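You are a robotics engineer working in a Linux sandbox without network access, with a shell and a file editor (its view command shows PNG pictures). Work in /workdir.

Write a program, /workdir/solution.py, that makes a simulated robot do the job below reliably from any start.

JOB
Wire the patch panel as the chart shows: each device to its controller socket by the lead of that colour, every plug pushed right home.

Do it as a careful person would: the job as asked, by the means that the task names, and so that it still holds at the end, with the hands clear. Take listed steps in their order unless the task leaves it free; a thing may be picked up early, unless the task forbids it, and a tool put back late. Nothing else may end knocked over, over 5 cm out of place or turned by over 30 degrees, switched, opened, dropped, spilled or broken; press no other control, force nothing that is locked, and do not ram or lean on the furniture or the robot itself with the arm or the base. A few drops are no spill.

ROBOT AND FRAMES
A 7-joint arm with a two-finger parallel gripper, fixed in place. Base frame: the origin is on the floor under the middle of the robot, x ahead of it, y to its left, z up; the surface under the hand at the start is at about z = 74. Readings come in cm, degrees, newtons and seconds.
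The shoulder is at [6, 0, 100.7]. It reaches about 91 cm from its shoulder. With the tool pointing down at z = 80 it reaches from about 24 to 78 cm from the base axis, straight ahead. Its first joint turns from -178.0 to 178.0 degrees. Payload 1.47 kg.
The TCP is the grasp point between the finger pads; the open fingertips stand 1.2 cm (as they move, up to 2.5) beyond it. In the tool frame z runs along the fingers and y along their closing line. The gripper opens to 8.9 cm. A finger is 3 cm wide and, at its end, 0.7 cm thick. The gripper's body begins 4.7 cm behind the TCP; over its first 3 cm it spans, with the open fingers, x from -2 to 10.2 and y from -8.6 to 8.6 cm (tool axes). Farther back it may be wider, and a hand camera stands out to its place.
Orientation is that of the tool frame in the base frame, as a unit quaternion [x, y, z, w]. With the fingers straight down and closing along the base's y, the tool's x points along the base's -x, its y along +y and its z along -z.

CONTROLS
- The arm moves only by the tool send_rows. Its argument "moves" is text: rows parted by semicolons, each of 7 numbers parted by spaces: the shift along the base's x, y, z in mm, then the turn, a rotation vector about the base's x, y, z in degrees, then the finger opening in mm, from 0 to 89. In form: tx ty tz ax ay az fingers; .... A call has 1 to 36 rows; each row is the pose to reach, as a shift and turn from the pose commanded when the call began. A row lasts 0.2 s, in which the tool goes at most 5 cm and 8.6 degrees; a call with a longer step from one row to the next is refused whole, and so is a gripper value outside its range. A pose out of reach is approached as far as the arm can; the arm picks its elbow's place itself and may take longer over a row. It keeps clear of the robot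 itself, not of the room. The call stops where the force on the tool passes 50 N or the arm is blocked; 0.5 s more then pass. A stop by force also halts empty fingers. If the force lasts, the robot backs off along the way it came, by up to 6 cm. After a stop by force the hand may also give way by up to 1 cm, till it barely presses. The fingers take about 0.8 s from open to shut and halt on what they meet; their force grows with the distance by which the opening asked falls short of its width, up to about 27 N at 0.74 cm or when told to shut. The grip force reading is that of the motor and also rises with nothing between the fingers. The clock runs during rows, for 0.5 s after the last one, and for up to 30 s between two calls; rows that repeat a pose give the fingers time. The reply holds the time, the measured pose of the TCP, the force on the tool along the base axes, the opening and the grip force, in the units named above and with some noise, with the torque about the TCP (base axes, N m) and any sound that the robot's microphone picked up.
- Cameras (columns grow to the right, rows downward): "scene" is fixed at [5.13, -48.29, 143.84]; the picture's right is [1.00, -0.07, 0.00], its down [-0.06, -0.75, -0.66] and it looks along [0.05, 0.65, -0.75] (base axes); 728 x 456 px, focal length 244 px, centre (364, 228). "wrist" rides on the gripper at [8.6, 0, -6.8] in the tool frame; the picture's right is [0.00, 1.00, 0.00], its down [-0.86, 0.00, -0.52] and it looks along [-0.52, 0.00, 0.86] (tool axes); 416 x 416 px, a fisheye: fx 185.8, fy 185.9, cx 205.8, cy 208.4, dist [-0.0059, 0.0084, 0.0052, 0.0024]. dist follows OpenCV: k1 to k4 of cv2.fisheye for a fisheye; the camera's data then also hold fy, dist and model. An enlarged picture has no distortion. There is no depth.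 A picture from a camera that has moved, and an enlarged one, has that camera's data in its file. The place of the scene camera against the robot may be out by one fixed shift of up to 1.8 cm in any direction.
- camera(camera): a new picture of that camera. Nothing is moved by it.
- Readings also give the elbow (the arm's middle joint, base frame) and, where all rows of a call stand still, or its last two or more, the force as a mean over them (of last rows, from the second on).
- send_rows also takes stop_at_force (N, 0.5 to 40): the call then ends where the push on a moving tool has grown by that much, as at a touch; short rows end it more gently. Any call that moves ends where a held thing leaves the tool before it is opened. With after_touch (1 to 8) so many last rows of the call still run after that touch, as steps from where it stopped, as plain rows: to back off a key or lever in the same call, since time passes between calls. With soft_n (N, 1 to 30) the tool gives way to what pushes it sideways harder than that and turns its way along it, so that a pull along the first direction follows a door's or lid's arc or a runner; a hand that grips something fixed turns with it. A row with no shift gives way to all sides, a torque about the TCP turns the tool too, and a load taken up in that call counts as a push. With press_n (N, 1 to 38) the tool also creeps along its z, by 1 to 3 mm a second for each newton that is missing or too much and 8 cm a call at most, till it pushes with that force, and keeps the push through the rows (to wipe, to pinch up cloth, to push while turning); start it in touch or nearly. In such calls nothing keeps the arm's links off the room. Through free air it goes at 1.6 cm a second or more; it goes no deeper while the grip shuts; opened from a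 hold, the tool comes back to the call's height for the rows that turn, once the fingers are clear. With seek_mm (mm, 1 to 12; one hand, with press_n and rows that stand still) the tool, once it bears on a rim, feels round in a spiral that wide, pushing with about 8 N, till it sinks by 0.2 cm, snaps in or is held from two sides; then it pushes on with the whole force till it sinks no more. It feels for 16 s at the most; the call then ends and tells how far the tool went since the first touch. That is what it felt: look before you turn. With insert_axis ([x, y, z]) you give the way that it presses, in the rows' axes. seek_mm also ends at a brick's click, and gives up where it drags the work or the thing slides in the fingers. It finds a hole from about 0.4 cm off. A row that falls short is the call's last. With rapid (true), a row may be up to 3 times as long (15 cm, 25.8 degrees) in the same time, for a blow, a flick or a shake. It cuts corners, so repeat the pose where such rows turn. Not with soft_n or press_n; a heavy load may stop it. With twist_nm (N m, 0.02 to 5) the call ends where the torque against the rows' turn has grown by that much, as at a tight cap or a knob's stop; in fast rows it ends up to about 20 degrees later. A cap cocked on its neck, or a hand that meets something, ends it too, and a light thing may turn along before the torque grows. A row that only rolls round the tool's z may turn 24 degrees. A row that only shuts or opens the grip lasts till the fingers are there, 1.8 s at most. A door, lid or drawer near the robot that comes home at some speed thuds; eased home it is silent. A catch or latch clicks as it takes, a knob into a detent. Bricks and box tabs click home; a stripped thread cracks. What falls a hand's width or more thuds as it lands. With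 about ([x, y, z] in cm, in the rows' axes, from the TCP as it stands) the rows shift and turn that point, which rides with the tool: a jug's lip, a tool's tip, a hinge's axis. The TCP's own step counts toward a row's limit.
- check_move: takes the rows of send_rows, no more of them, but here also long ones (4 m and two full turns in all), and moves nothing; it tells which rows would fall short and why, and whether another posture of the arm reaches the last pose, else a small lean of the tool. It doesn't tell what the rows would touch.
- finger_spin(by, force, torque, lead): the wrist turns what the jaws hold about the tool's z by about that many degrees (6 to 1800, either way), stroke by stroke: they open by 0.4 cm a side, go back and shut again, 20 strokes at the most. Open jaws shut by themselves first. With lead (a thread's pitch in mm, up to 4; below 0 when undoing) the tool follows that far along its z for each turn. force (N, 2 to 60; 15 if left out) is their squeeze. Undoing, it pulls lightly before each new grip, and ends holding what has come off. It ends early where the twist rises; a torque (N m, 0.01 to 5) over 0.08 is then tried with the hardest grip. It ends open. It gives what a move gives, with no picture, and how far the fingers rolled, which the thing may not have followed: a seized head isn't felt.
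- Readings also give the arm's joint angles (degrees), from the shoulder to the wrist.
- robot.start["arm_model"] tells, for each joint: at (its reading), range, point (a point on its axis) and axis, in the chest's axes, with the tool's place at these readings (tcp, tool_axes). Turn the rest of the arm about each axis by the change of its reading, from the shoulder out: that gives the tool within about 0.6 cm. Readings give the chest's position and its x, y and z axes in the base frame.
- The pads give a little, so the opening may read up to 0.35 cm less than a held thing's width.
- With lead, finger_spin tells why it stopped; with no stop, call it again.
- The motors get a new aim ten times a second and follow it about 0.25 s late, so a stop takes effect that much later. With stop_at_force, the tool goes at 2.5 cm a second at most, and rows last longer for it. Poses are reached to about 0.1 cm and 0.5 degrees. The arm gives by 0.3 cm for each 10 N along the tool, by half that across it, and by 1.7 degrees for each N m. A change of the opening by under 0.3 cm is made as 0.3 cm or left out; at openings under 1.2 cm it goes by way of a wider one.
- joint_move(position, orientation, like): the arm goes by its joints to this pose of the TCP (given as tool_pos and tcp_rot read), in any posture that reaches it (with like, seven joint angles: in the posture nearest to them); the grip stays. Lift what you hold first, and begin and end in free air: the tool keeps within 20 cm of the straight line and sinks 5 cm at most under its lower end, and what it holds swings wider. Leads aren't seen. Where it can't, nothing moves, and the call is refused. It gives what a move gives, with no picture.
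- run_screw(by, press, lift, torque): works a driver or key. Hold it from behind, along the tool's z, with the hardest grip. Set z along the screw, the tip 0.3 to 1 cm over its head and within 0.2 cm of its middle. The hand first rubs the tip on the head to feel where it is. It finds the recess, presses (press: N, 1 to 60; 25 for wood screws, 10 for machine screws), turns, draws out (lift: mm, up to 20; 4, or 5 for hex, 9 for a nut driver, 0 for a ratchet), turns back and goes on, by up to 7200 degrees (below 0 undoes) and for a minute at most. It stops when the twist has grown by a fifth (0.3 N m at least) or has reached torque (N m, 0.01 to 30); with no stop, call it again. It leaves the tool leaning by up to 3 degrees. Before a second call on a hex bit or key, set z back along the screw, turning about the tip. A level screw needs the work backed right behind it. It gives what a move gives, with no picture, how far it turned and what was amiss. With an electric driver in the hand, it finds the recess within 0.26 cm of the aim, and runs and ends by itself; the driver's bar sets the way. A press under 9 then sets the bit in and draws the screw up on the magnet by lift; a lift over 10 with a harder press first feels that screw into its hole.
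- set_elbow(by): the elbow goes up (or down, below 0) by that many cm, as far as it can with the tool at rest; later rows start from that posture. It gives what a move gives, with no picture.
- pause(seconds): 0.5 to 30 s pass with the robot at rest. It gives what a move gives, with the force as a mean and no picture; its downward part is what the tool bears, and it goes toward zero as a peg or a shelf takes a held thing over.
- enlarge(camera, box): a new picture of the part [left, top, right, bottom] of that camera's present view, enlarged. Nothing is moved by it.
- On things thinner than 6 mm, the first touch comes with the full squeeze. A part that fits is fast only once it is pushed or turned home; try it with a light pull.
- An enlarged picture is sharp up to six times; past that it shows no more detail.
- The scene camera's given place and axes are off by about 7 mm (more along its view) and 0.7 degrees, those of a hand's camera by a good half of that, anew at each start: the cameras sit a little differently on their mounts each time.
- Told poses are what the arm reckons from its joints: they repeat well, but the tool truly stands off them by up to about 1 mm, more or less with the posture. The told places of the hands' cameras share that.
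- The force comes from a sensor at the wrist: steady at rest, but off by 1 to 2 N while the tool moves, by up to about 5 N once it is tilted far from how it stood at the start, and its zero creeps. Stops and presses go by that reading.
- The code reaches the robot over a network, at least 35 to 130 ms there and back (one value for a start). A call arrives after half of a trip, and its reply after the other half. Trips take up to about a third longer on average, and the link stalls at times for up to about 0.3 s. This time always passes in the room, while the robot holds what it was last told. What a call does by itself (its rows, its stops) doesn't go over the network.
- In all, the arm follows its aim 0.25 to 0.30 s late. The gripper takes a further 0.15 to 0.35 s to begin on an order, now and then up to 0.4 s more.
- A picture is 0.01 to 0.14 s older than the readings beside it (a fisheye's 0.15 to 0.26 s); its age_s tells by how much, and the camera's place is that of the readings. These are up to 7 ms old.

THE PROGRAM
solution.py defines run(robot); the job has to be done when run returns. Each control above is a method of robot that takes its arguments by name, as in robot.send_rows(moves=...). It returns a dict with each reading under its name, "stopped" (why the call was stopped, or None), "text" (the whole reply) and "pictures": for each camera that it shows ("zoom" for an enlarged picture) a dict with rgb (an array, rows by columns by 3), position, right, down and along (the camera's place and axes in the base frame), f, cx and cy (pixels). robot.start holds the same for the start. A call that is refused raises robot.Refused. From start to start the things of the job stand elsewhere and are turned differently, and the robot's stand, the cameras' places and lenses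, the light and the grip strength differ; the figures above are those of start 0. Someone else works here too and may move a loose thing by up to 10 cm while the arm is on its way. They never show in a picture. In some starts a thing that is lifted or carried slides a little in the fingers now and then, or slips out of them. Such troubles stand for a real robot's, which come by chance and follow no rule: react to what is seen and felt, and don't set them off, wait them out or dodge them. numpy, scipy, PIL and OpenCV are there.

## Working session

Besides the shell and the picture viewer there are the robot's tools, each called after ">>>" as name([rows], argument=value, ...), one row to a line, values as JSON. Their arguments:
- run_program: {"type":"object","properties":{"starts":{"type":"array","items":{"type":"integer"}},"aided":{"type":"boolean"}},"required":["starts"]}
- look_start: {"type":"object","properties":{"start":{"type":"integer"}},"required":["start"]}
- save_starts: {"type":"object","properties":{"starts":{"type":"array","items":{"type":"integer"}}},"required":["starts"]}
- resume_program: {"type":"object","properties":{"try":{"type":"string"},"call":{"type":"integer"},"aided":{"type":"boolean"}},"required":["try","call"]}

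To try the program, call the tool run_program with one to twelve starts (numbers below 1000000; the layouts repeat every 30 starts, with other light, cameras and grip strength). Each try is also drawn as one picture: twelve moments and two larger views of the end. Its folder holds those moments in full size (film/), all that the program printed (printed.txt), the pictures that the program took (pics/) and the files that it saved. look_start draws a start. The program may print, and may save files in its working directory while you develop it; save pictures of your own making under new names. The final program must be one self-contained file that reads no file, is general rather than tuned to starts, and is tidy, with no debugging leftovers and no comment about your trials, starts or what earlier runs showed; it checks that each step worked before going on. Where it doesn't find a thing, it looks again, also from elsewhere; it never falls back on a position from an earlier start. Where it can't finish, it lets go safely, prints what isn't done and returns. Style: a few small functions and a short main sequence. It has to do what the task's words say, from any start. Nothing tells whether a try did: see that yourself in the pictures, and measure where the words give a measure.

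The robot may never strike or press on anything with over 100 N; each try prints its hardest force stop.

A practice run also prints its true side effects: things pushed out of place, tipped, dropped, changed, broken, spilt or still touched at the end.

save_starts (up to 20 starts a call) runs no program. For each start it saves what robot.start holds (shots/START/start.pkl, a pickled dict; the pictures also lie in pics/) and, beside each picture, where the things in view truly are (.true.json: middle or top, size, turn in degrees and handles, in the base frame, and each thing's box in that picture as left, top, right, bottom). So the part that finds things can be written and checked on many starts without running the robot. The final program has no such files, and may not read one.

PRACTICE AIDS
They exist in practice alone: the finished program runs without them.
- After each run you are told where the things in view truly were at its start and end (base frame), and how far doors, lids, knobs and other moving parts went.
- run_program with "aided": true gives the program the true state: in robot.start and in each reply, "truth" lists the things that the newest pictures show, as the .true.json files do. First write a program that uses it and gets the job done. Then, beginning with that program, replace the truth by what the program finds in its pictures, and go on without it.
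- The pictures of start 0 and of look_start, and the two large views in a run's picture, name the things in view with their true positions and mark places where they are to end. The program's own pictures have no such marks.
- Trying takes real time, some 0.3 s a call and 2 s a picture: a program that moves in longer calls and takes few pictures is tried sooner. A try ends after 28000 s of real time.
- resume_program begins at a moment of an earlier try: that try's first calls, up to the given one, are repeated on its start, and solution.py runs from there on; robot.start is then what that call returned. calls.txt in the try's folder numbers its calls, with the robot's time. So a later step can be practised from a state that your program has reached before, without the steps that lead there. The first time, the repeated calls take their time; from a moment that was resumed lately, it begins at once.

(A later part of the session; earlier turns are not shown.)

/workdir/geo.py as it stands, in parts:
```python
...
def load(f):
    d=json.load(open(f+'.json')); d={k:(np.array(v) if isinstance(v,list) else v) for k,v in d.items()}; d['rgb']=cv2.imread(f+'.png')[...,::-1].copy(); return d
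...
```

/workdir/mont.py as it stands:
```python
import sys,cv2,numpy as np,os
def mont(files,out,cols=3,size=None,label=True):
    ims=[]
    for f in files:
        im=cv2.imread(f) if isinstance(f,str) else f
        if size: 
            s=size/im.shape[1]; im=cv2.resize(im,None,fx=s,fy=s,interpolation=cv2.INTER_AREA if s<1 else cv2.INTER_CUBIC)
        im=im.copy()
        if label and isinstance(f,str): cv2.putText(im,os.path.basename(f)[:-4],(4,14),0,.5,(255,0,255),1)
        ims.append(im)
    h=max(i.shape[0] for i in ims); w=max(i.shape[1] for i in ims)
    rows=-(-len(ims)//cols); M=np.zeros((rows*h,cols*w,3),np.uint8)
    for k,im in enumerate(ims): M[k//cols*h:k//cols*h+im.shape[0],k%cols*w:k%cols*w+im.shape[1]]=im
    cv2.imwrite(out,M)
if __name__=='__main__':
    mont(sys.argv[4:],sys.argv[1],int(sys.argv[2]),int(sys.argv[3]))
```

>>> run_program(starts=[3,6,8,11,19,21], aided=true)

```text
start 3: the program ran to its end; ended at 22 s after 17 calls; force stops 0; side effects: none; picture: runs/005_start3/film.png
truly, at the start (base frame, cm): patch lead middle [52.1, 40.6, 74.2]; plug middle [41.2, 42.1, 74.6], turned -78.0 degrees; plug middle [40.3, 37.9, 74.6], turned -91.0 degrees; patch lead middle [61.6, 41.3, 74.3]; plug middle [49.7, 39.6, 74.7], turned -75.0 degrees; plug middle [51.8, 35.3, 74.7], turned -70.0 degrees; patch lead middle [46.9, 21.6, 74.2]; plug middle [37.8, 20.6, 74.6], turned -109.0 degrees; plug middle [36.6, 16.8, 74.6], turned -109.0 degrees; patch lead middle [46.0, -12.0, 74.3]; plug middle [36.8, -6.8, 74.6], turned -60.0 degrees; plug middle [38.8, -10.3, 74.6], turned -60.0 degrees; patch lead middle [54.9, -21.1, 74.2]; plug middle [46.1, -13.3, 74.6], turned -122.0 degrees; plug middle [44.0, -16.7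, 74.6], turned -122.0 degrees; patch lead middle [57.7, -33.7, 74.2]
truly, at the end (base frame, cm): patch lead middle [52.1, 40.6, 74.2]; plug middle [41.2, 42.1, 74.6], turned -78.0 degrees; plug middle [40.3, 37.9, 74.6], turned -91.0 degrees; patch lead middle [61.6, 41.3, 74.3]; plug middle [49.7, 39.6, 74.7], turned -75.0 degrees; plug middle [51.8, 35.3, 74.7], turned -70.0 degrees; patch lead middle [46.9, 21.6, 74.2]; plug middle [37.8, 20.6, 74.6], turned -109.0 degrees; plug middle [36.6, 16.8, 74.6], turned -109.0 degrees; patch lead middle [46.0, -12.0, 74.3]; plug middle [36.8, -6.8, 74.6], turned -60.0 degrees; plug middle [38.8, -10.3, 74.6], turned -60.0 degrees; patch lead middle [54.9, -21.1, 74.2]; plug middle [46.1, -13.3, 74.6], turned -122.0 degrees; plug middle [44.0, -16.7, 74.6], turned -122.0 degrees; patch lead middle [57.7, -33.7, 74.2]
ik [ -0. -39.   0. 149.  -0.  51.   0.]
  -> [ 1.000e-01 -3.910e+01  0.000e+00  1.486e+02 -3.000e-01  5.070e+01
  2.000e-01] None 3.9

start 6: the program ran to its end; ended at 20 s after 17 calls; force stops 0; side effects: none; picture: runs/005_start6/film.png
truly, at the start (base frame, cm): patch lead middle [49.1, 40.9, 74.2]; plug middle [40.7, 49.0, 74.6], turned -124.0 degrees; plug middle [38.5, 45.7, 74.6], turned -124.0 degrees; patch lead middle [45.7, 23.8, 76.5]; plug middle [37.7, 31.4, 74.6], turned -125.0 degrees; plug middle [35.4, 28.1, 74.6], turned -125.0 degrees; patch lead middle [65.9, 38.2, 74.2]; plug middle [54.3, 37.1, 74.7], turned -76.0 degrees; plug middle [55.3, 33.3, 74.6], turned -75.0 degrees; patch lead middle [51.9, -13.1, 74.2]; plug middle [40.8, -9.6, 74.6], turned -98.0 degrees; plug middle [40.2, -13.6, 74.6], turned -98.0 degrees; patch lead middle [60.6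, -17.7, 74.2]; plug middle [49.0, -19.5, 74.6], turned -71.0 degrees; plug middle [50.4, -23.3, 74.6], turned -70.0 degrees; patch lead middle [54.0, -41.2, 74.2]
truly, at the end (base frame, cm): patch lead middle [49.1, 40.9, 74.2]; plug middle [40.7, 49.0, 74.6], turned -124.0 degrees; plug middle [38.5, 45.7, 74.6], turned -124.0 degrees; patch lead middle [45.7, 23.8, 76.5]; plug middle [37.7, 31.4, 74.6], turned -125.0 degrees; plug middle [35.4, 28.1, 74.6], turned -125.0 degrees; patch lead middle [65.9, 38.2, 74.2]; plug middle [54.3, 37.1, 74.7], turned -76.0 degrees; plug middle [55.3, 33.3, 74.6], turned -75.0 degrees; patch lead middle [51.9, -13.1, 74.2]; plug middle [40.8, -9.6, 74.6], turned -98.0 degrees; plug middle [40.2, -13.6, 74.6], turned -98.0 degrees; patch lead middle [60.6, -17.7, 74.2]; plug middle [49.0, -19.5, 74.6], turned -71.0 degrees; plug middle [50.4, -23.3, 74.6], turned -70.0 degrees; patch lead middle [54.0, -41.2, 74.2]
ik [  0. -39.   0. 149.  -0.  51.   0.]
  -> [  0.6 -39.1  -0.5 148.7  -0.4  50.6   0.4] None 3.7

start 8: the program ran to its end; ended at 22 s after 17 calls; force stops 0; side effects: none; picture: runs/005_start8/film.png
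truly, at the start (base frame, cm): patch lead middle [52.7, 23.1, 74.2]; plug middle [41.6, 24.3, 74.6], turned -79.0 degrees; plug middle [40.9, 20.2, 74.6], turned -88.0 degrees; patch lead middle [62.4, 22.6, 74.4]; plug middle [51.6, 26.8, 74.7], turned -102.0 degrees; plug middle [51.1, 24.6, 74.6], turned -107.0 degrees; patch lead middle [46.3, 7.0, 74.2]; plug middle [36.1, 4.1, 74.6], turned -83.0 degrees; plug middle [36.6, 0.1, 74.6], turned -83.0 degrees; patch lead middle [50.8, -42.3, 74.2]; plug middle [43.3, -33.3, 74.6], turned -126.0 degrees; plug middle [40.8, -36.5, 74.6], turned -129.0 degrees; patch lead middle [53.4, -41.0, 74.5]; plug middle [41.7, -42.9, 74.7], turned -67.0 degrees; plug middle [43.4, -46.8, 74.7], turned -73.0 degrees; patch lead middle [64.9, -47.8, 74.2]
truly, at the end (base frame, cm): patch lead middle [52.7, 23.1, 74.2]; plug middle [41.6, 24.3, 74.6], turned -79.0 degrees; plug middle [40.9, 20.2, 74.6], turned -88.0 degrees; patch lead middle [62.4, 22.6, 74.4]; plug middle [51.6, 26.8, 74.7], turned -102.0 degrees; plug middle [51.1, 24.6, 74.6], turned -107.0 degrees; patch lead middle [46.3, 7.0, 74.2]; plug middle [36.1, 4.1, 74.6], turned -83.0 degrees; plug middle [36.6, 0.1, 74.6], turned -83.0 degrees; patch lead middle [50.8, -42.3, 74.2]; plug middle [43.3, -33.3, 74.6], turned -126.0 degrees; plug middle [40.8, -36.5, 74.6], turned -129.0 degrees; patch lead middle [53.4, -41.0, 74.5]; plug middle [41.7, -42.9, 74.7], turned -67.0 degrees; plug middle [43.4, -46.8, 74.7], turned -73.0 degrees; patch lead middle [64.9, -47.8, 74.2]
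ik [ -0. -39.  -0. 149.  -0.  51.  -0.]
  -> [  0.8 -39.2  -0.9 148.7  -0.5  50.4   0.5] None 3.8

start 11: the program ran to its end; ended at 20 s after 17 calls; force stops 0; side effects: none; picture: runs/005_start11/film.png
truly, at the start (base frame, cm): patch lead middle [68.9, 46.6, 74.2]; plug middle [59.5, 53.6, 74.6], turned -117.0 degrees; plug middle [57.7, 50.0, 74.6], turned -117.0 degrees; patch lead middle [53.7, 47.1, 74.2]; plug middle [41.9, 46.7, 74.6], turned -56.0 degrees; plug middle [44.1, 43.4, 74.6], turned -56.0 degrees; patch lead middle [55.1, 33.7, 74.2]; plug middle [43.5, 34.6, 74.6], turned -85.0 degrees; plug middle [43.8, 30.6, 74.6], turned -85.0 degrees; patch lead middle [55.6, -9.3, 74.3]; plug middle [43.9, -8.5, 74.6], turned -75.0 degrees; plug middle [44.9, -12.4, 74.6], turned -75.0 degrees; patch lead middle [62.5, -17.0, 74.2]; plug middle [50.9, -18.8, 74.6], turned -71.0 degrees; plug middle [52.2, -22.6, 74.6], turned -71.0 degrees; patch lead middle [51.0, -31.5, 74.2]
truly, at the end (base frame, cm): patch lead middle [68.9, 46.6, 74.2]; plug middle [59.5, 53.6, 74.6], turned -117.0 degrees; plug middle [57.7, 50.0, 74.6], turned -117.0 degrees; patch lead middle [53.7, 47.1, 74.2]; plug middle [41.9, 46.7, 74.6], turned -56.0 degrees; plug middle [44.1, 43.4, 74.6], turned -56.0 degrees; patch lead middle [55.1, 33.7, 74.2]; plug middle [43.5, 34.6, 74.6], turned -85.0 degrees; plug middle [43.8, 30.6, 74.6], turned -85.0 degrees; patch lead middle [55.6, -9.3, 74.3]; plug middle [43.9, -8.5, 74.6], turned -75.0 degrees; plug middle [44.9, -12.4, 74.6], turned -75.0 degrees; patch lead middle [62.5, -17.0, 74.2]; plug middle [50.9, -18.8, 74.6], turned -71.0 degrees; plug middle [52.2, -22.6, 74.6], turned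 -71.0 degrees; patch lead middle [51.0, -31.5, 74.2]
ik [ -0. -39.  -0. 149.   0.  51.  -0.]
  -> [-5.000e-01 -3.920e+01  5.000e-01  1.487e+02  2.000e-01  5.040e+01
 -1.000e-01] None 3.5

start 19: the program ran to its end; ended at 20 s after 17 calls; force stops 0; side effects: none; picture: runs/005_start19/film.png
truly, at the start (base frame, cm): patch lead middle [49.5, 46.7, 74.2]; plug middle [37.8, 47.5, 74.6], turned -84.0 degrees; plug middle [38.3, 43.6, 74.6], turned -84.0 degrees; patch lead middle [51.3, 32.3, 74.2]; plug middle [39.8, 33.8, 74.6], turned -88.0 degrees; plug middle [39.9, 29.8, 74.6], turned -88.0 degrees; patch lead middle [45.9, 14.5, 75.8]; plug middle [42.1, 25.1, 74.6], turned -122.0 degrees; plug middle [40.0, 21.8, 74.6], turned -122.0 degrees; patch lead middle [58.3, -14.7, 74.2]; plug middle [49.1, -8.8, 74.6], turned -126.0 degrees; plug middle [46.7, -12.1, 74.6], turned -126.0 degrees; patch lead middle [69.7, -20.8, 74.2]; plug middle [58.3, -18.1, 74.6], turned -93.0 degrees; plug middle [58.1, -22.1, 74.6], turned -93.0 degrees; patch lead middle [68.5, -30.3, 74.2]
truly, at the end (base frame, cm): patch lead middle [49.5, 46.7, 74.2]; plug middle [37.8, 47.5, 74.6], turned -84.0 degrees; plug middle [38.3, 43.6, 74.6], turned -84.0 degrees; patch lead middle [51.3, 32.3, 74.2]; plug middle [39.8, 33.8, 74.6], turned -88.0 degrees; plug middle [39.9, 29.8, 74.6], turned -88.0 degrees; patch lead middle [45.9, 14.5, 75.8]; plug middle [42.1, 25.1, 74.6], turned -122.0 degrees; plug middle [40.0, 21.8, 74.6], turned -122.0 degrees; patch lead middle [58.3, -14.7, 74.2]; plug middle [49.1, -8.8, 74.6], turned -126.0 degrees; plug middle [46.7, -12.1, 74.6], turned -126.0 degrees; patch lead middle [69.7, -20.8, 74.2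]; plug middle [58.3, -18.1, 74.6], turned -93.0 degrees; plug middle [58.1, -22.1, 74.6], turned -93.0 degrees; patch lead middle [68.5, -30.3, 74.2]
ik [  0. -39.   0. 149.   0.  50.   0.]
  -> [-5.000e-01 -3.910e+01  4.000e-01  1.487e+02  2.000e-01  5.050e+01
 -1.000e-01] None 3.2

start 21: the program ran to its end; ended at 20 s after 17 calls; force stops 0; side effects: none; picture: runs/005_start21/film.png
truly, at the start (base frame, cm): patch lead middle [75.1, 37.3, 74.2]; plug middle [63.4, 37.6, 74.6], turned -82.0 degrees; plug middle [64.0, 33.6, 74.6], turned -82.0 degrees; patch lead middle [61.9, 37.0, 74.3]; plug middle [51.2, 40.4, 74.6], turned -107.0 degrees; plug middle [50.0, 36.6, 74.6], turned -107.0 degrees; patch lead middle [57.2, 25.7, 74.2]; plug middle [47.5, 29.7, 74.6], turned -122.0 degrees; plug middle [45.3, 26.3, 74.6], turned -122.0 degrees; patch lead middle [74.5, -24.0, 74.2]; plug middle [65.6, -16.5, 74.6], turned -121.0 degrees; plug middle [63.6, -19.9, 74.6], turned -121.0 degrees; patch lead middle [75.4, -34.9, 74.2]; plug middle [66.4, -27.5, 74.6], turned -119.0 degrees; plug middle [64.4, -31.0, 74.6], turned -120.0 degrees; patch lead middle [62.6, -22.3, 74.6]
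truly, at the end (base frame, cm): patch lead middle [75.1, 37.3, 74.2]; plug middle [63.4, 37.6, 74.6], turned -82.0 degrees; plug middle [64.0, 33.6, 74.6], turned -82.0 degrees; patch lead middle [61.9, 37.0, 74.3]; plug middle [51.2, 40.4, 74.6], turned -107.0 degrees; plug middle [50.0, 36.6, 74.6], turned -107.0 degrees; patch lead middle [57.2, 25.7, 74.2]; plug middle [47.5, 29.7, 74.6], turned -122.0 degrees; plug middle [45.3, 26.3, 74.6], turned -122.0 degrees; patch lead middle [74.5, -24.0, 74.2]; plug middle [65.6, -16.5, 74.6], turned -121.0 degrees; plug middle [63.6, -19.9, 74.6], turned -121.0 degrees; patch lead middle [75.4, -34.9, 74.2]; plug middle [66.4, -27.5, 74.6], turned -119.0 degrees; plug middle [64.4, -31.0, 74.6], turned -120.0 degrees; patch lead middle [62.6, -22.3, 74.6]
ik [ -0. -39.   0. 149.  -0.  50.   0.]
  -> [ -0.5 -39.2   0.3 148.7   0.3  50.6  -0.4] None 3.4
```

```bash
cd /workdir; ls -lt runs | head; ls -l --time-style=full-iso runs/*/views.pkl
```

```text
total 32
drwxr-xr-x 4 agent agent 4096 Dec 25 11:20 005_start6
drwxr-xr-x 4 agent agent 4096 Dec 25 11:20 005_start19
drwxr-xr-x 4 agent agent 4096 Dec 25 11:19 005_start3
drwxr-xr-x 4 agent agent 4096 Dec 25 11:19 005_start11
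drwxr-xr-x 4 agent agent 4096 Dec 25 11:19 005_start8
drwxr-xr-x 4 agent agent 4096 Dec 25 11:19 005_start21
drwxr-xr-x 4 agent agent 4096 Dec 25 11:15 004_start1
drwxr-xr-x 4 agent agent 4096 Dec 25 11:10 003_start0
-rw-r--r-- 1 agent agent 5222845 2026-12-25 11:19:48.636805554 +0000 runs/005_start11/views.pkl
-rw-r--r-- 1 agent agent 5222845 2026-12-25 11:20:00.833833251 +0000 runs/005_start19/views.pkl
-rw-r--r-- 1 agent agent 5222845 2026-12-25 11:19:45.404197469 +0000 runs/005_start21/views.pkl
-rw-r--r-- 1 agent agent 5222845 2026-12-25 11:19:49.452909532 +0000 runs/005_start3/views.pkl
-rw-r--r-- 1 agent agent 5222845 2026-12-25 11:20:04.939387329 +0000 runs/005_start6/views.pkl
-rw-r--r-- 1 agent agent 5222845 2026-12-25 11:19:46.216805439 +0000 runs/005_start8/views.pkl
```

```bash
cd /workdir; python3 -c "
import pickle
from mont import *
ims=[]
for s in (3,19,21):
    V=pickle.load(open(f'runs/005_start{s}/views.pkl','rb'))
    ims+=[v['pic']['rgb'][...,::-1] for v in V if v['tag'] in ('mid','leftz','chart','rightz')]
mont(ims,'v/m.jpg',4,380)
"
```

```text
(no output)
```

View /workdir/v/m.jpg

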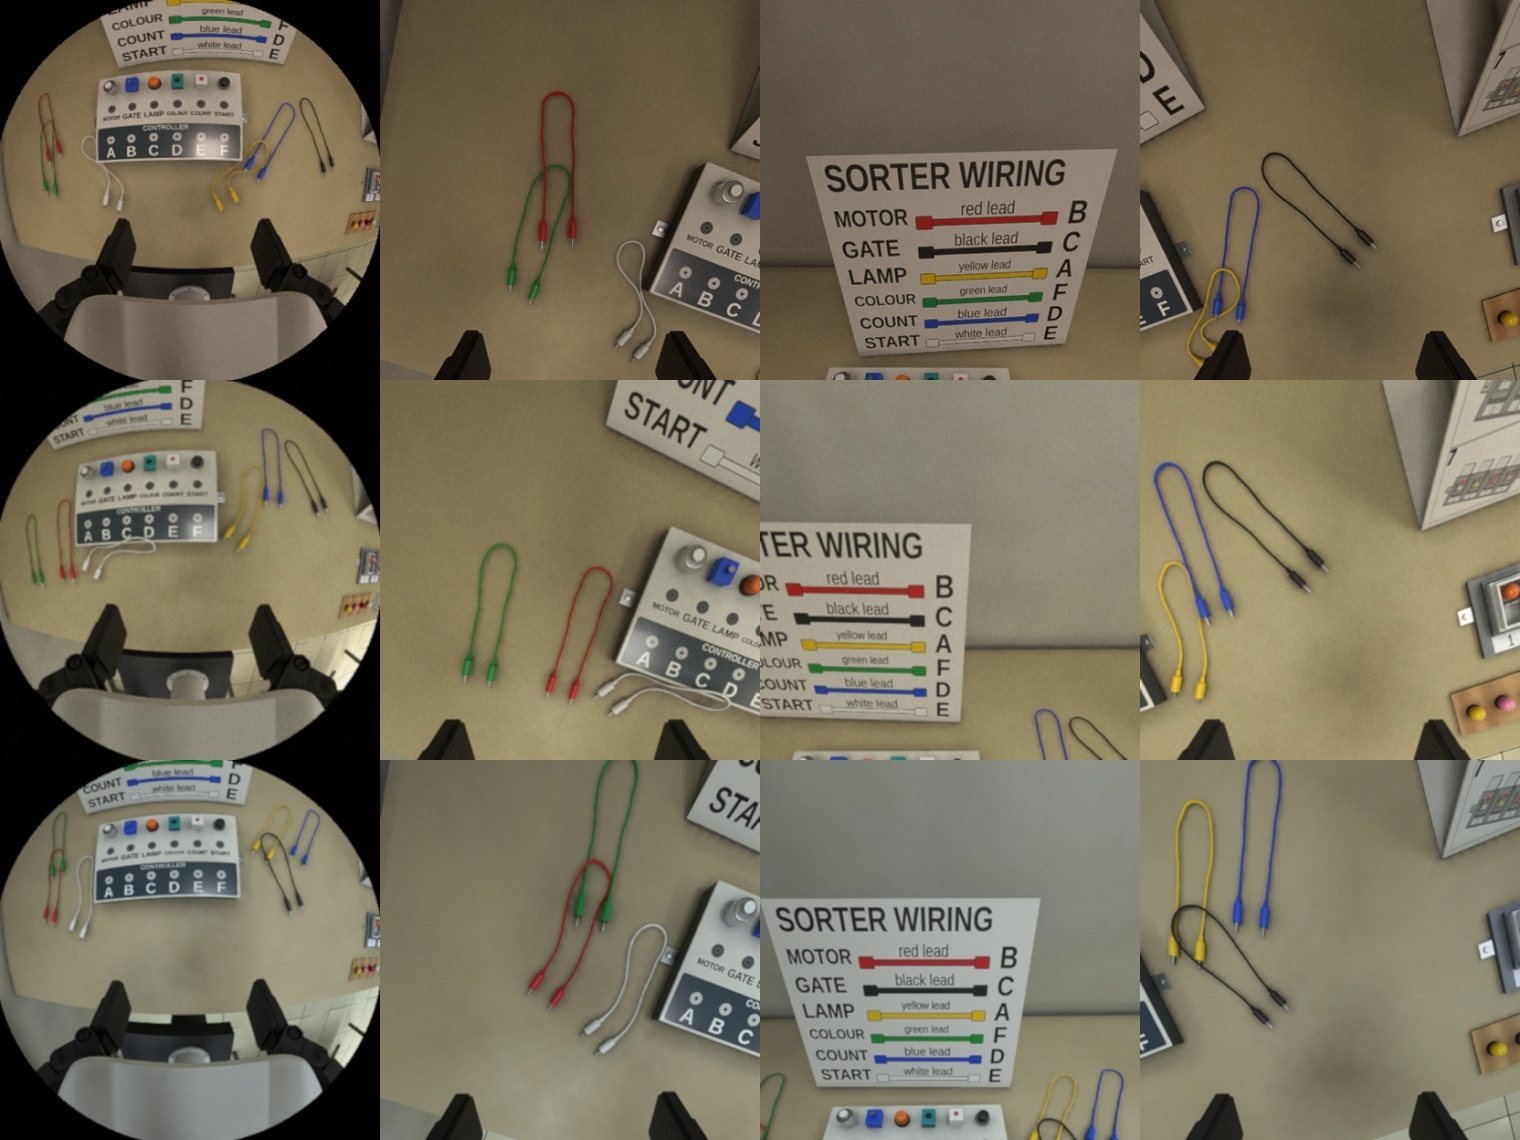

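```bash
mkdir -p /workdir/src; cd /workdir; cat > src/00_head.py <<'EOF'
"""Wire the patch panel as its chart shows.

The plugs lie flat and the sockets face up.  Each plug is therefore laid out in front of the panel,
taken again with the hand nearly level, stood upright and pushed home.
Lengths are in cm and angles in degrees, in the base frame.
"""
import itertools
from dataclasses import dataclass

import cv2
import numpy as np
from scipy import ndimage
from scipy.optimize import least_squares, linear_sum_assignment
from scipy.spatial.transform import Rotation

TABLE = 74.0                                # height of the bench
UP = np.array([0.0, 0.0, 1.0])
PITCH, ROW_GAP, PANEL_HEIGHT = 4.85, 7.0, 3.25
PANEL_FRONT, PANEL_BACK, PANEL_HALF = -4.9, 15.2, 16.1      # edges, from the controller row's middle
RING = (0.95, 0.78)                         # radius of the printed ring: controller row, device row
BARREL, RADIUS, PIN, SLEEVE = 2.8, 0.65, 1.3, 1.0           # a plug: pin, barrel, then the cord's sleeve
FINGER_TIP, FINGER_HALF = 2.5, 1.5          # the shut fingers' end, beyond the TCP and to each side


def unit(v):
    return np.asarray(v, float) / np.linalg.norm(v)


def turn(axis, angle):
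    return Rotation.from_euler(axis, angle, degrees=True).as_matrix()


def along(heading):
    return turn("z", heading)[:, 0]


def bearing(v):
    return np.degrees(np.arctan2(v[1], v[0]))


def wrap(angle):
    return (angle + 180) % 360 - 180


def hand(heading, pitch=0.0, roll=0.0):
    """Tool axes: the camera's side faces `heading`, and the fingers swing towards it by `pitch`."""
    return turn("z", heading) @ turn("x", roll) @ turn("y", -pitch) @ np.diag([1.0, -1.0, -1.0])


EOF
cat > src/20_view.py <<'EOF'
# ---------------------------------------------------------------- pictures

class View:
    """A picture with its camera's geometry; `mount` corrects the camera's told place and axes."""

    def __init__(self, picture, mount=np.zeros(6)):
        self.picture = picture
        self.rgb = np.asarray(picture["rgb"], np.float32)
        told = np.column_stack([picture["right"], picture["down"], picture["along"]])
        self.origin = np.asarray(picture["position"]) + told @ mount[:3]
        self.axes = told @ Rotation.from_rotvec(mount[3:], degrees=True).as_matrix()
        self.focal = np.array([picture["f"], picture.get("fy", picture["f"])])
        self.centre = np.array([picture["cx"], picture["cy"]]) - 0.5

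    def project(self, points):
        local = (np.asarray(points, float) - self.origin) @ self.axes
        side, depth = local[..., :2], local[..., 2:]
        if self.picture.get("dist") is None:
            return self.centre + self.focal * side / np.maximum(depth, 1e-3)
        reach = np.linalg.norm(side, axis=-1, keepdims=True) + 1e-9
        angle = np.arctan2(reach, depth)
        bent = angle * np.polyval([*self.picture["dist"][::-1], 1.0], angle ** 2)
        return self.centre + self.focal * side / reach * np.where(angle < 1.08, bent, 9.0)

    def sample(self, points, image=None):
        """The colours seen at a grid of points, NaN outside the picture."""
        pixels = self.project(points).astype(np.float32)
        return cv2.remap(self.rgb if image is None else image, pixels, None, cv2.INTER_LINEAR,
                         borderValue=(np.nan,) * 3)


def grid(centre, half, step, axes=np.eye(3)):
    """Points of a plane round `centre`: rows run along the first of the axes, columns along the second."""
    rows, columns = (np.arange(-round(h / step), round(h / step) + 1) * step for h in np.broadcast_to(half, 2))
    return centre + rows[:, None, None] * axes[:, 0] + columns[None, :, None] * axes[:, 1]


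def log_grey(rgb):
    return np.log(rgb.mean(axis=-1) + 8)


def shifted(image, offset):
    return cv2.warpAffine(image, np.float32([[1, 0, -offset[1]], [0, 1, -offset[0]]]), image.shape[::-1])


EOF
cat > src/30_panel.py <<'EOF'
# ---------------------------------------------------------------- the panel

SOCKETS = list(itertools.product(range(2), range(6)))       # (row, place from the left); row 0 is the controller


@dataclass
class Panel:
    origin: np.ndarray      # the middle of the controller row, on the panel's top
    yaw: float

    def point(self, back, left, up=0.0):
        return self.origin + turn("z", self.yaw) @ [back, left, up]

    def socket(self, row, place):
        return self.point(row * ROW_GAP, (2.5 - place) * PITCH)

    def local(self, points):
        return (np.asarray(points) - self.origin) @ turn("z", self.yaw)

    def distance(self, points):
        """How far points lie beside the panel; below 0 over it."""
        local = self.local(points)
        back = np.abs(local[..., 0] - (PANEL_FRONT + PANEL_BACK) / 2) - (PANEL_BACK - PANEL_FRONT) / 2
        side = np.abs(local[..., 1]) - PANEL_HALF
        return np.hypot(np.maximum(back, 0), np.maximum(side, 0)) + np.minimum(np.maximum(back, side), 0)


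def spot_panel(view, around):
    """The best match for a row of light rings in front of a row of dark ones, or None."""
    step = 0.2
    points = grid(np.array([*around[:2], TABLE + PANEL_HEIGHT]), 32, step)
    grey = np.nan_to_num(log_grey(view.sample(points)), nan=4.5)
    blur = lambda size: cv2.GaussianBlur(grey, (0, 0), size / step)
    spots, shade = np.clip((blur(0.5) - blur(1.0)) / 0.08, -1, 1), blur(0.6)
    best = (0, None)
    for yaw in range(-45, 46, 1):
        model = Panel(np.zeros(3), yaw)
        score = sum((1 - 2 * row) * shifted(spots, model.socket(row, place) / step) for row, place in SOCKETS)
        for left in np.arange(-2, 3) * PITCH:
            front, back = (shifted(shade, model.point(x, left) / step) for x in (0, ROW_GAP))
            score += np.clip(back - front, -0.6, 0.6)
        if score.max() > best[0]:
            best = (score.max(), Panel(points[np.unravel_index(score.argmax(), score.shape)], yaw))
    return best[1] if best[0] > 9 else None


def find_ring(view, centre, row, slack):
    """The middle of a socket's ring, within `slack` of `centre`, and the share of its rim that shows."""
    step, radius, sign = 0.03, RING[row], 1 - 2 * row
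    grey = log_grey(view.sample(grid(centre, radius + slack + 0.4, step)))
    if np.isnan(grey).mean() > 0.3:
        return centre, 0.0
    grey = cv2.GaussianBlur(np.where(np.isnan(grey), np.nanmean(grey), grey), (0, 0), 1.5) * sign
    ways = np.array([along(a)[:2] for a in range(0, 360, 6)])
    middle, edge = (len(grey) - 1) / 2, np.gradient(grey)
    votes = sum(shifted(np.clip(-edge[0] * w[0] - edge[1] * w[1], -0.03, 0.03), w * radius / step) for w in ways)
    votes[np.hypot(*(np.indices(votes.shape) - middle)) > slack / step] = -9
    spot = np.array(np.unravel_index(votes.argmax(), votes.shape), float)
    radii = (radius + np.linspace(-0.2, 0.2, 41)) / step
    profile = ndimage.map_coordinates(grey, spot[:, None, None] + ways.T[:, :, None] * radii, order=1)
    drop = ndimage.gaussian_filter1d(-np.gradient(profile, axis=1), 2, axis=1)
    rim, strong = spot + ways * radii[drop.argmax(axis=1), None], drop.max(axis=1) > 0.004
    misfit = lambda c: (np.linalg.norm(rim - c[:2], axis=1) - c[2]) * strong
    fit = least_squares(misfit, [*spot, radius / step], loss="cauchy", f_scale=0.7)
    return centre + [*(fit.x[:2] - middle) * step, 0], np.mean(strong & (np.abs(fit.fun) < 2))


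def fit_panel(pictures, panel, mount):
    """Fit the panel's place and the hand camera's mount to the rings that several pictures show."""
    for slack in (1.2, 0.3):
        seen = []
        for picture in pictures:
            view = View(picture, mount)
            rings = {s: find_ring(view, panel.socket(*s), s[0], slack) for s in SOCKETS}
            seen.append({s: view.project(point) for s, (point, share) in rings.items() if share > 0.7})

        def misfit(x):
            model = Panel(x[:3], x[3])
            errors = [View(picture, x[4:]).project([model.socket(*s) for s in rings]) - list(rings.values())
                      for picture, rings in zip(pictures, seen) if rings]
            return np.concatenate([*(e.ravel() for e in errors), x[4:] * 2])

        if sum(len(rings) >= 6 for rings in seen) < 3:
            return None
        fit = least_squares(misfit, [*panel.origin, panel.yaw, *mount], loss="soft_l1")
        panel, mount = Panel(fit.x[:3], fit.x[3]), fit.x[4:]
    print('fit',[len(r) for r in seen],np.sqrt(np.mean(fit.fun**2)).round(2),fit.x.round(2))  #DBG
    return panel, mount


EOF
cat > t_panel.py <<'EOF'
import glob,pickle,time
for f in ['00_head','20_view','30_panel']: exec(open(f'src/{f}.py').read())
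np.set_printoptions(precision=2,suppress=True,linewidth=150)
for d in sorted(glob.glob('runs/005_*')):
    V={v['tag']:v for v in pickle.load(open(d+'/views.pkl','rb'))}
    t=time.time(); P=spot_panel(View(V['mid']['pic']),[52,0]); print(d,P,time.time()-t)
    pics=[V[k]['pic'] for k in ('midz','cal1','cal2','leftz')]
    P,m=fit_panel(pics,P,np.zeros(6)); print(time.time()-t)
    v=View(pics[0],m)
    if '3' in d:
      for s in SOCKETS: 
        p,sh=find_ring(v,P.socket(*s),s[0],.3); print(s,P.local(p),round(sh,2))
for s in range(30):
    d=pickle.load(open(f'shots/{s}/start.pkl','rb')); P=spot_panel(View(d['pictures']['wrist']),[52,0]); print(s,P and (P.origin[:2],P.yaw),end='; ')
EOF
python3 t_panel.py
```

```text
runs/005_start11 Panel(origin=array([52.2 , 10.4 , 77.25]), yaw=0) 0.5052478313446045
fit [12, 12, 8, 7] 0.39 [51.75 10.14 77.15  0.    0.34 -0.01  0.1   0.27 -0.46 -0.15]
1.4801990985870361
runs/005_start19 Panel(origin=array([52.  , 10.4 , 77.25]), yaw=-1) 0.5098726749420166
fit [12, 12, 8, 7] 0.4 [51.68 10.14 77.5   0.1   0.31  0.06  0.38  0.46 -0.5  -0.23]
1.4993104934692383
runs/005_start21 Panel(origin=array([56.6 ,  5.4 , 77.25]), yaw=-2) 0.507500410079956
fit [12, 12, 10, 5] 0.47 [56.85  5.05 76.79  0.17  0.09  0.1   0.28  0.41 -0.19  0.55]
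1.4821202754974365
runs/005_start3 Panel(origin=array([52.4 ,  4.8 , 77.25]), yaw=0) 0.49005937576293945
fit [12, 12, 10, 5] 0.33 [51.76  5.01 77.03  0.06 -0.14  0.22 -0.09  0.1  -0.63 -0.31]
1.4429502487182617
(0, 0) [-0.  12.1  0. ] 1.0
(0, 1) [-0.01  7.24  0.  ] 1.0
(0, 2) [-0.01  2.39  0.  ] 1.0
(0, 3) [-0.   -2.44  0.  ] 1.0
(0, 4) [-0.   -7.27  0.  ] 1.0
(0, 5) [  0.  -12.1   0. ] 1.0
(1, 0) [ 7.06 12.12  0.  ] 1.0
(1, 1) [7.05 7.25 0.  ] 1.0
(1, 2) [7.05 2.4  0.  ] 1.0
(1, 3) [ 7.04 -2.44  0.  ] 1.0
(1, 4) [ 7.03 -7.27  0.  ] 1.0
(1, 5) [  7.02 -12.09   0.  ] 1.0
runs/005_start6 Panel(origin=array([51.8 , 10.4 , 77.25]), yaw=-2) 0.47852635383605957
fit [12, 12, 8, 7] 0.36 [51.78 10.05 77.16 -0.    0.36 -0.01  0.22 -0.12 -0.27 -0.18]
1.4217360019683838
runs/005_start8 Panel(origin=array([52.4 , -9.6 , 77.25]), yaw=0) 0.4820582866668701
fit [12, 9, 12, 0] 0.3 [ 51.89 -10.16  76.58   0.1    0.33   0.01   0.8   -0.13   0.2    0.22]
1.3397884368896484
0 (array([51.8, -5. ]), -2); 1 (array([57.4, -4.6]), -3); 2 (array([52. , 10.2]), -2); 3 (array([51.6,  5.8]), -3); 4 (array([57.,  6.]), -3); 5 (array([51.4, -9.6]), -2); 6 (array([51.6, 10.2]), -3); 7 (array([57.6, -0.2]), -3); 8 (array([ 51.4, -10.2]), -2); 9 (array([51.8, -0.6]), -2); 10 (array([56. ,  0.8]), -1); 11 (array([52., 10.]), -2); 12 (array([52.6,  0.4]), -3); 13 (array([51.4,  5.4]), -2); 14 (array([52.6,  5.4]), -4); 15 (array([52.2,  5.6]), -3); 16 (array([52.2, -4.4]), -2); 17 (array([51.6,  0.4]), -2); 18 (array([51.8, -4.8]), -3); 19 (array([52.8,  9. ]), 0); 20 (array([62., -5.]), -1); 21 (array([49.6,  6.8]), 1); 22 (array([51.6, -9.2]), 0); 23 (array([51.2, -4.6]), -3); 24 (array([52. , -3.4]), -3); 25 (array([51.6,  1. ]), -1); 26 (array([52.,  0.]), -2); 27 (array([52.2,  5.2]), -1); 28 (array([52.2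,  0.4]), -2); 29 (array([52.2,  0.4]), -3); 
```

```bash
cd /workdir; cat > t_col.py <<'EOF'
import glob,pickle,time
for f in ['00_head','20_view','30_panel']: exec(open(f'src/{f}.py').read())
np.set_printoptions(precision=2,suppress=True,linewidth=170)
for d in sorted(glob.glob('runs/005_*')):
    V={v['tag']:v for v in pickle.load(open(d+'/views.pkl','rb'))}
    P=spot_panel(View(V['mid']['pic']),[52,0]); P,m=fit_panel([V[k]['pic'] for k in ('midz','cal1','cal2','leftz')],P,np.zeros(6))
    for k in ('midz','cal1','cal2'):
        v=View(V[k]['pic'],m); T=np.nanmedian(v.sample(grid(P.point(-10,0,-3.2),(3,10),.2)),axis=(0,1)); W=np.nanmedian(v.sample(grid(P.point(9,0),(.5,14),.2)),axis=(0,1))
        print(k,'T',T,'W',W,'W/T',np.log(W/T))
    for k in ('leftz','rightz'):
        v=View(V[k]['pic'],m); T=np.median(v.rgb,axis=(0,1)); s=''
        for t in [t for t in V[k]['truth'] if t['name']=='plug'][::2]:
            c=v.sample(grid(np.array(t['centre']),(.9,.35),.1,turn('z',t['yaw']-90))); 
            if np.isnan(c).any(): continue
            s+=str(np.log(np.median(c,axis=(0,1))/T))
        print('  ',k,T,s)
EOF
python3 t_col.py | grep -v fit
```

```text
midz T [136.91 132.94 111.62] W [157.79 163.51 162.65] W/T [0.14 0.21 0.38]
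cal1 T [134.38 130.45 109.  ] W [149.69 154.41 152.85] W/T [0.11 0.17 0.34]
cal2 T [149.72 145.   121.72] W [168.03 173.97 173.11] W/T [0.12 0.18 0.35]
   leftz [133. 127. 105.] [-0.99  0.04 -0.37][ 0.15 -1.02 -0.84][0.4  0.48 0.7 ]
   rightz [134. 129. 107.] [ 0.25  0.14 -1.19][-1.16 -0.6   0.49]
midz T [165.27 151.53 112.17] W [185.33 181.86 161.89] W/T [0.11 0.18 0.37]
cal1 T [144.25 132.34  97.41] W [159.5  155.75 138.25] W/T [0.1  0.16 0.35]
cal2 T [159.34 145.91 107.72] W [177.12 173.68 154.57] W/T [0.11 0.17 0.36]
   leftz [132. 119.  87.] [-0.94 -0.   -0.41][ 0.25 -0.68 -0.48][0.28 0.36 0.59]
   rightz [158. 144. 106.] [ 0.35  0.25 -0.98][-1.08 -0.62  0.47]
midz T [142.26 139.38 115.79] W [165.3  172.12 167.97] W/T [0.15 0.21 0.37]
cal1 T [137.92 134.88 111.19] W [168.28 174.82 170.37] W/T [0.2  0.26 0.43]
cal2 T [159.97 156.41 129.89] W [180.59 187.97 183.81] W/T [0.12 0.18 0.35]
   leftz [124. 120.  97.] [-1.38 -0.14 -0.68][ 0.18 -0.87 -0.66][0.32 0.4  0.61]
   rightz [137. 133. 108.] [ 0.32  0.23 -0.78][-1.06 -0.53  0.52]
midz T [123.48 105.2   77.84] W [148.85 137.25 120.93] W/T [0.19 0.27 0.44]
cal1 T [128.   109.02  80.5 ] W [148.82 136.99 119.92] W/T [0.15 0.23 0.4 ]
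cal2 T [143.03 123.04  90.24] W [158.96 146.76 130.16] W/T [0.11 0.18 0.37]
   leftz [104.  88.  63.] [-0.91  0.09 -0.3 ][ 0.23 -1.01 -0.82][0.43 0.53 0.77]
   rightz [116.  98.  71.] [-1.49 -1.48 -1.31][-0.92 -0.46  0.62]
midz T [154.83 147.88 121.77] W [172.37 175.77 170.46] W/T [0.11 0.17 0.34]
cal1 T [146.66 139.7  112.98] W [162.34 164.36 157.84] W/T [0.1  0.16 0.33]
cal2 T [161.31 153.95 126.18] W [181.43 185.36 180.31] W/T [0.12 0.19 0.36]
   leftz [127. 119.  96.] [-0.94  0.06 -0.33][ 0.26 -0.69 -0.47][0.26 0.35 0.55]
   rightz [150. 142. 115.] [ 0.26  0.19 -0.69][-0.97 -0.51  0.51]
midz T [175.48 164.72 133.01] W [207.22 206.98 196.45] W/T [0.17 0.23 0.39]
cal1 T [186.47 174.95 142.  ] W [201.95 201.73 192.03] W/T [0.08 0.14 0.3 ]
cal2 T [140.49 129.36 100.12] W [219.   218.66 207.15] W/T [0.44 0.52 0.73]
   leftz [146. 136. 107.] [-0.91 -0.04 -0.39][ 0.06 -1.09 -0.91]
   rightz [157. 146. 115.] [ 0.12  0.02 -0.95][-0.82 -0.42  0.54]
```

```bash
cd /workdir; sed -i 's|spots, shade = np.clip((blur(0.5) - blur(1.0)) / 0.08, -1, 1), blur(0.6)|spots, shade = np.tanh((blur(0.5) - blur(1.0)) / 0.15), blur(0.6)|; s|return best\[1\] if best\[0\] > 9 else None|return best[1] if best[0] > 7 else None|' src/30_panel.py
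cat > src/40_plugs.py <<'EOF'
# ---------------------------------------------------------------- leads and plugs

HUES = {"red": (1.1, 0.1), "green": (-0.95, -0.5), "blue": (-0.45, 0.9), "yellow": (0.15, -1.2)}
COLOURS = [*HUES, "white", "black"]


def chroma(rgb):
    """Log red and log blue against green."""
    logs = np.log(rgb + 8)
    return logs[..., [0, 2]] - logs[..., 1:2]


def ramp(x, low, high):
    return np.clip((x - low) / (high - low), 0, 1)


def smooth_mean(values, weights, size):
    blur = lambda image: cv2.GaussianBlur(np.float32(image), (0, 0), size)
    overall = np.sum(values * weights) / (np.sum(weights) + 1e-6)
    return (blur(values * weights) + 0.02 * overall) / (blur(weights) + 0.02)


@dataclass
class Plug:
    centre: np.ndarray      # the middle of the barrel
    axis: np.ndarray        # towards the pin
    colour: str
    score: float = 0.0

    @property
    def tip(self):
        return self.centre + self.axis * (BARREL / 2 + PIN)


class Patch:
    """A flat piece of a view, with how much each of its points looks like each lead."""

    def __init__(self, view, points, bench):
        self.origin, self.points = view.origin, points
        self.step = np.linalg.norm(points[0, 1] - points[0, 0])
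        rgb = view.sample(points)
        self.seen = ~np.isnan(rgb[..., 0]) & ~view.hidden(points)
        self.bare = self.seen & ~bench.behind_panel(view.origin, points)
        self.rgb = rgb = np.nan_to_num(rgb, nan=100.0)
        tint, grey = chroma(rgb) - bench.white, log_grey(rgb)
        wood = bench.wood - bench.white
        plain = self.bare & (np.linalg.norm(tint - wood, axis=-1) < 0.08)
        light = grey - smooth_mean(grey, plain, 1.5 / self.step)
        self.match = {}
        for colour, hue in HUES.items():
            way = np.array(hue) - wood
            ahead, aside = (tint - wood) @ unit(way), np.abs((tint - wood) @ unit([-way[1], way[0]]))
            self.match[colour] = ramp(ahead, 0.2, 0.5) * ramp(aside / np.maximum(ahead, 0.1), 0.6, 0.4) * self.seen
        dull = ramp(np.linalg.norm(tint, axis=-1), 0.4, 0.25) * self.bare
        self.match["white"] = dull * ramp(tint @ wood / (wood @ wood), 0.8, 0.4) * ramp(light, -0.45, -0.2)
        self.match["black"] = dull * ramp(light, -0.45, -0.85)

    def at(self, image, points):
        """The values of one of the patch's images at points of its plane."""
        base = self.points[0, 0]
        ways = np.column_stack([self.points[1, 0] - base, self.points[0, 1] - base]) / self.step ** 2
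        return ndimage.map_coordinates(np.float32(image), np.moveaxis((points - base) @ ways, -1, 0), order=1)


def plug_score(patch, colour, centres, heading):
    """How well plugs lying at these centres with this heading explain the patch, 1 at best."""
    def mean(spans, sides):
        offsets = np.array([[a, b, 0] for a in spans for b in sides]) @ turn("z", heading).T
        return patch.at(patch.match[colour], centres[:, None] + offsets).mean(axis=1)

    barrel = mean(np.linspace(-1.15, 1.15, 6), (-0.42, -0.15, 0.15, 0.42))
    flanks = mean(np.linspace(-1.2, 1.2, 5), (-1.05, 1.05))
    nose, shoulders = mean((1.9, 2.3), (-0.45, 0.45)), mean((-2.0, -2.4), (-0.65, 0.65))
    cord, beyond = mean((-1.8, -2.2, -2.7, -3.1), (0,)), mean((3.0, 3.4), (0,))
    return 0.8 * barrel + 0.2 * cord - 0.5 * flanks - 0.2 * nose - 0.1 * shoulders - 0.1 * beyond


def spot_plugs(patch, colour):
    """The plugs of one colour that lie in the patch's plane, best first."""
    thick = cv2.GaussianBlur(np.float32(patch.match[colour]), (0, 0), 0.45 / patch.step)
    peaks = np.argwhere((thick == ndimage.maximum_filter(thick, round(1.2 / patch.step))) & (thick > 0.55))
    found = []
    for peak in sorted(map(tuple, peaks), key=lambda p: -thick[p])[:10]:
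        centres = grid(patch.points[peak], 1.2, 0.2).reshape(-1, 3)
        scores = np.array([plug_score(patch, colour, centres, heading) for heading in range(0, 360, 10)])
        heading, spot = np.unravel_index(scores.argmax(), scores.shape)
        found.append(Plug(centres[spot], along(10 * heading), colour, scores.max()))
    plugs = []
    for plug in sorted(found, key=lambda p: -p.score):
        if plug.score > 0.5 and all(np.linalg.norm(plug.centre - other.centre) > 1.25 for other in plugs):
            plugs.append(plug)
    return plugs


def outline(plug, origin, points):
    """How far outside the plug's barrel and sleeve the rays from `origin` through `points` pass."""
    rays = points - origin
    rays = rays / np.linalg.norm(rays, axis=-1, keepdims=True)
    cos, offset = rays @ plug.axis, origin - plug.centre
    sin = np.sqrt(np.maximum(1 - cos ** 2, 1e-4))
    side = np.abs(np.cross(rays, plug.axis) @ offset) / sin
    lengthwise = (offset @ plug.axis - cos * (rays @ offset)) / sin ** 2

    def cylinder(middle, length, radius):
        bulge = np.sqrt(np.maximum(radius ** 2 - side ** 2, 0)) * np.abs(cos)
        return np.maximum(side - radius, (np.abs(lengthwise - middle) - length / 2) * sin - bulge)

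    return np.minimum(cylinder(0, BARREL, RADIUS), cylinder(-(BARREL + SLEEVE) / 2, SLEEVE, 0.3))


def fit_plug(plug, patches):
    """Refine a lying plug's place on close views; with two of them also its height and slope."""
    samples = []
    for patch in patches:
        gap = outline(plug, patch.origin, patch.points)
        near = (patch.bare if plug.colour not in HUES else patch.seen) & (gap < 0.7)
        samples.append((patch.origin, patch.points[near], patch.match[plug.colour][near]))

    def model(x):
        return Plug(plug.centre + x[:3], turn("z", 20 * x[3]) @ unit(plug.axis + UP * x[4] / 3), plug.colour)

    def misfit(x, blur):
        shapes = [ramp(outline(model(x), origin, points), blur, -blur) - match for origin, points, match in samples]
        return np.concatenate([*shapes, x[[2, 4]] * (1 if len(patches) > 1 else 50)])

    x = np.zeros(5)
    for blur in (0.3, 0.08):
        x = least_squares(misfit, x, args=(blur,), loss="soft_l1", f_scale=0.3, max_nfev=25).x
    fitted = model(x)
    gaps = np.concatenate([outline(fitted, origin, points) for origin, points, _ in samples])
    match = np.concatenate([sample[2] for sample in samples])
    fitted.score = match[gaps < -0.08].sum() / max(np.sum(gaps < -0.08), 1) - match[gaps > 0.15].sum() / max(np.sum(gaps > 0.15), 1)
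    return fitted


EOF
python3 - <<'EOF'
import re
s=open('src/20_view.py').read()
s=s.replace('''    def __init__(self, picture, mount=np.zeros(6)):
        self.picture = picture
''','''    def __init__(self, picture, mount=np.zeros(6), tool=None):
        self.picture, self.tool = picture, tool
''')
s=s.replace('''

def grid(''','''
    def hidden(self, points):
        """Which points the robot's own hand covers."""
        place, axes, opening = self.tool
        reach = FINGER_TIP - 1.3 * (opening / 8.9) ** 2
        boxes = [((-2, -6, -20), (2.4, 6, -4.5))]
        for side in (-1, 1):
            for width, end in ((0.9, reach + 0.1), (1.7, reach - 2.0), (5.0, reach - 4.3)):
                low, high = sorted(side * (opening / 2 + y) for y in (-0.1, width))
                boxes.append(((-1.6, low, -6), (1.6, high, end)))
        origin, local = (self.origin - place) @ axes, (points - place) @ axes
        return np.any([crosses(origin, local, *box) for box in boxes], axis=0)


def crosses(origin, points, low, high):
    """Whether the lines of sight from `origin` to `points` pass through a box."""
    rays = points - origin + 1e-9
    first, second = (low - origin) / rays, (high - origin) / rays
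    enter, leave = np.minimum(first, second).max(axis=-1), np.maximum(first, second).min(axis=-1)
    return (enter < leave) & (leave > 0) & (enter < 1.05)


def grid(''')
open('src/20_view.py','w').write(s)
EOF
cat > t_plug.py <<'EOF'
import glob,pickle,time
from mont import mont
for f in ['00_head','20_view','30_panel','40_plugs']: exec(open(f'src/{f}.py').read())
np.set_printoptions(precision=2,suppress=True,linewidth=170)
class B:
    def behind_panel(s,o,p): return crosses(s.panel.local(o),s.panel.local(p),(PANEL_FRONT-.15,-PANEL_HALF-.15,-4),(PANEL_BACK,PANEL_HALF+.15,.1))
RGB=dict(red=(0,0,255),green=(0,255,0),blue=(255,0,0),yellow=(0,255,255),white=(255,255,255),black=(255,0,255))
ims=[]
for d in sorted(glob.glob('runs/005_*')):
    V={v['tag']:v for v in pickle.load(open(d+'/views.pkl','rb'))}
    P=spot_panel(View(V['mid']['pic']),[52,0]); P,m=fit_panel([V[k]['pic'] for k in ('midz','cal1','cal2','leftz')],P,np.zeros(6))
    b=B(); b.panel=P
    v=View(V['midz']['pic'],m); b.wood=chroma(np.nanmedian(v.sample(grid(P.point(-10,0,-3.2),(3,10),.2)),axis=(0,1))); b.white=chroma(np.nanmedian(v.sample(grid(P.point(9,0),(.5,14),.2)),axis=(0,1)))
    for k,y in (('leftz',33),('right',-33)):
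        v=View(V[k]['pic'],m,(V[k]['p'],V[k]['R'],8.9)); t=time.time()
        pa=Patch(v,grid(np.array([52,y,74.65]),26,.15),b); t1=time.time()-t
        im=pa.rgb[...,::-1]*.4*(.5+.5*pa.bare[...,None])
        for c in COLOURS: im=im+pa.match[c][...,None]*(np.array(RGB[c])-im)
        im=np.uint8(im).copy(); s=''
        T=[t for t in V[k]['truth'] if t['name']=='plug']
        for c in COLOURS:
            for p in spot_plugs(pa,c):
                f=fit_plug(p,[pa]); px=lambda q:tuple(int(x) for x in ((q-pa.points[0,0])/pa.step)[1::-1])
                cv2.line(im,px(f.centre),px(f.tip+f.axis),(255,255,0),1)
                t_=min(T,key=lambda t:np.linalg.norm(t['centre']-f.centre)); e=(t_['centre']-f.centre)@turn('z',bearing(f.axis))
                s+=f'{c[:3]} {p.score:.2f}/{f.score:.2f} '+(f'{e[:2]} {wrap(t_["yaw"]-90-bearing(f.axis)):.0f}; ' if np.linalg.norm(e)<2 else '?; ')
        print(d[-7:],k,round(t1,2),round(time.time()-t,2),s); ims.append(im[::-1,::-1])
mont(ims,'v/m.jpg',4,347)
EOF
python3 t_plug.py | grep -v fit
```

```text
start11 leftz 0.13 0.78 red 1.00/0.95 [0.27 0.07] 0; red 0.99/0.96 [0.31 0.05] 0; gre 0.99/0.96 [0.19 0.  ] -0; gre 0.95/0.97 [0.13 0.03] -2; blu 0.61/0.74 ?; whi 0.94/0.87 [0.11 0.04] -1; whi 0.91/0.87 [0.2  0.07] -1; whi 0.80/0.79 ?; whi 0.59/0.52 ?; whi 0.59/0.55 ?; whi 0.53/1.00 ?; 
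start11 right 0.14 0.81 blu 0.96/0.96 [0.38 0.18] 0; blu 0.95/0.96 [0.34 0.17] 0; yel 0.87/0.93 [0.32 0.17] 1; yel 0.82/0.93 [0.4  0.14] 0; yel 0.59/0.75 ?; whi 0.70/0.37 ?; whi 0.63/0.32 ?; whi 0.55/0.36 ?; 
start19 leftz 0.13 0.7 red 0.99/0.97 [0.07 0.06] -1; red 0.98/0.98 [0.16 0.05] -1; gre 0.95/0.97 [0.09 0.19] 0; gre 0.95/0.97 [0.01 0.07] 1; blu 0.62/0.72 ?; whi 0.70/0.00 ?; 
start19 right 0.13 0.75 blu 0.93/0.96 [0.17 0.26] -1; blu 0.92/0.97 [0.18 0.26] 1; yel 0.91/0.95 [0.07 0.2 ] 1; yel 0.85/0.91 [-0.06  0.16] 3; yel 0.62/0.73 ?; whi 0.70/0.49 ?; bla 0.53/0.56 ?; 
start21 leftz 0.13 0.54 red 0.98/0.94 [0.28 0.05] -1; red 0.97/0.95 [0.2  0.01] -1; gre 1.00/0.96 [0.35 0.07] -1; gre 0.96/0.94 [0.31 0.15] 1; whi 1.00/0.91 [0.18 0.05] -1; whi 0.99/0.90 [0.25 0.17] -1; whi 0.79/0.74 ?; 
start21 right 0.14 0.94 blu 0.97/0.96 [ 0.37 -0.01] -0; blu 0.97/0.96 [ 0.34 -0.09] 1; blu 0.51/0.45 ?; yel 0.88/0.94 [ 0.43 -0.14] 1; yel 0.83/0.86 [ 0.38 -0.18] -1; yel 0.66/0.94 ?; whi 0.94/0.81 ?; whi 0.94/0.87 ?; whi 0.90/0.79 ?; whi 0.87/0.85 ?; whi 0.77/0.57 ?; whi 0.71/0.55 ?; whi 0.71/0.56 ?; 
_start3 leftz 0.12 0.73 red 0.99/0.95 [0.22 0.01] -0; red 0.97/0.96 [ 0.26 -0.02] -0; gre 1.00/0.96 [ 0.27 -0.03] -0; gre 1.00/0.96 [0.25 0.01] 1; blu 0.69/0.81 ?; whi 0.98/0.92 [0.25 0.06] -1; whi 0.97/0.93 [0.2 0.1] -1; whi 0.77/0.75 ?; whi 0.75/0.64 ?; whi 0.74/0.76 ?; whi 0.65/0.62 ?; 
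_start3 right 0.14 0.65 blu 0.98/0.96 [ 0.39 -0.17] 1; blu 0.95/0.95 [ 0.41 -0.09] 2; yel 0.67/0.94 ?; whi 0.73/0.63 ?; 
_start6 leftz 0.13 1.04 red 0.97/0.96 [0.43 0.08] -0; red 0.97/0.97 [0.43 0.15] -0; red 0.66/0.56 ?; gre 0.99/0.96 [ 0.35 -0.03] -1; gre 0.98/0.97 [ 0.37 -0.06] -1; blu 0.61/0.73 ?; whi 0.75/0.65 ?; whi 0.73/0.42 ?; whi 0.72/0.75 ?; whi 0.64/0.13 ?; whi 0.58/0.41 ?; whi 0.57/0.37 ?; whi 0.56/0.44 ?; 
_start6 right 0.14 0.67 blu 0.98/0.95 [ 0.29 -0.06] 1; blu 0.97/0.95 [ 0.34 -0.15] -0; yel 0.84/0.94 [ 0.58 -0.24] -2; yel 0.60/0.68 ?; whi 0.71/0.51 ?; 
_start8 leftz 0.12 0.68 red 0.98/0.96 [ 0.4  -0.04] -1; red 0.97/0.93 [0.39 0.06] -2; gre 0.99/0.95 [0.59 0.04] 0; gre 0.98/0.97 [0.58 0.05] -0; whi 0.65/0.50 ?; 
_start8 right 0.14 0.7 blu 0.98/0.96 [ 0.6  -0.08] -1; blu 0.97/0.97 [ 0.44 -0.  ] 0; yel 0.94/0.96 [0.64 0.15] 0; yel 0.92/0.95 [0.61 0.06] -0; whi 0.70/0.34 ?; whi 0.61/0.09 ?; 
```

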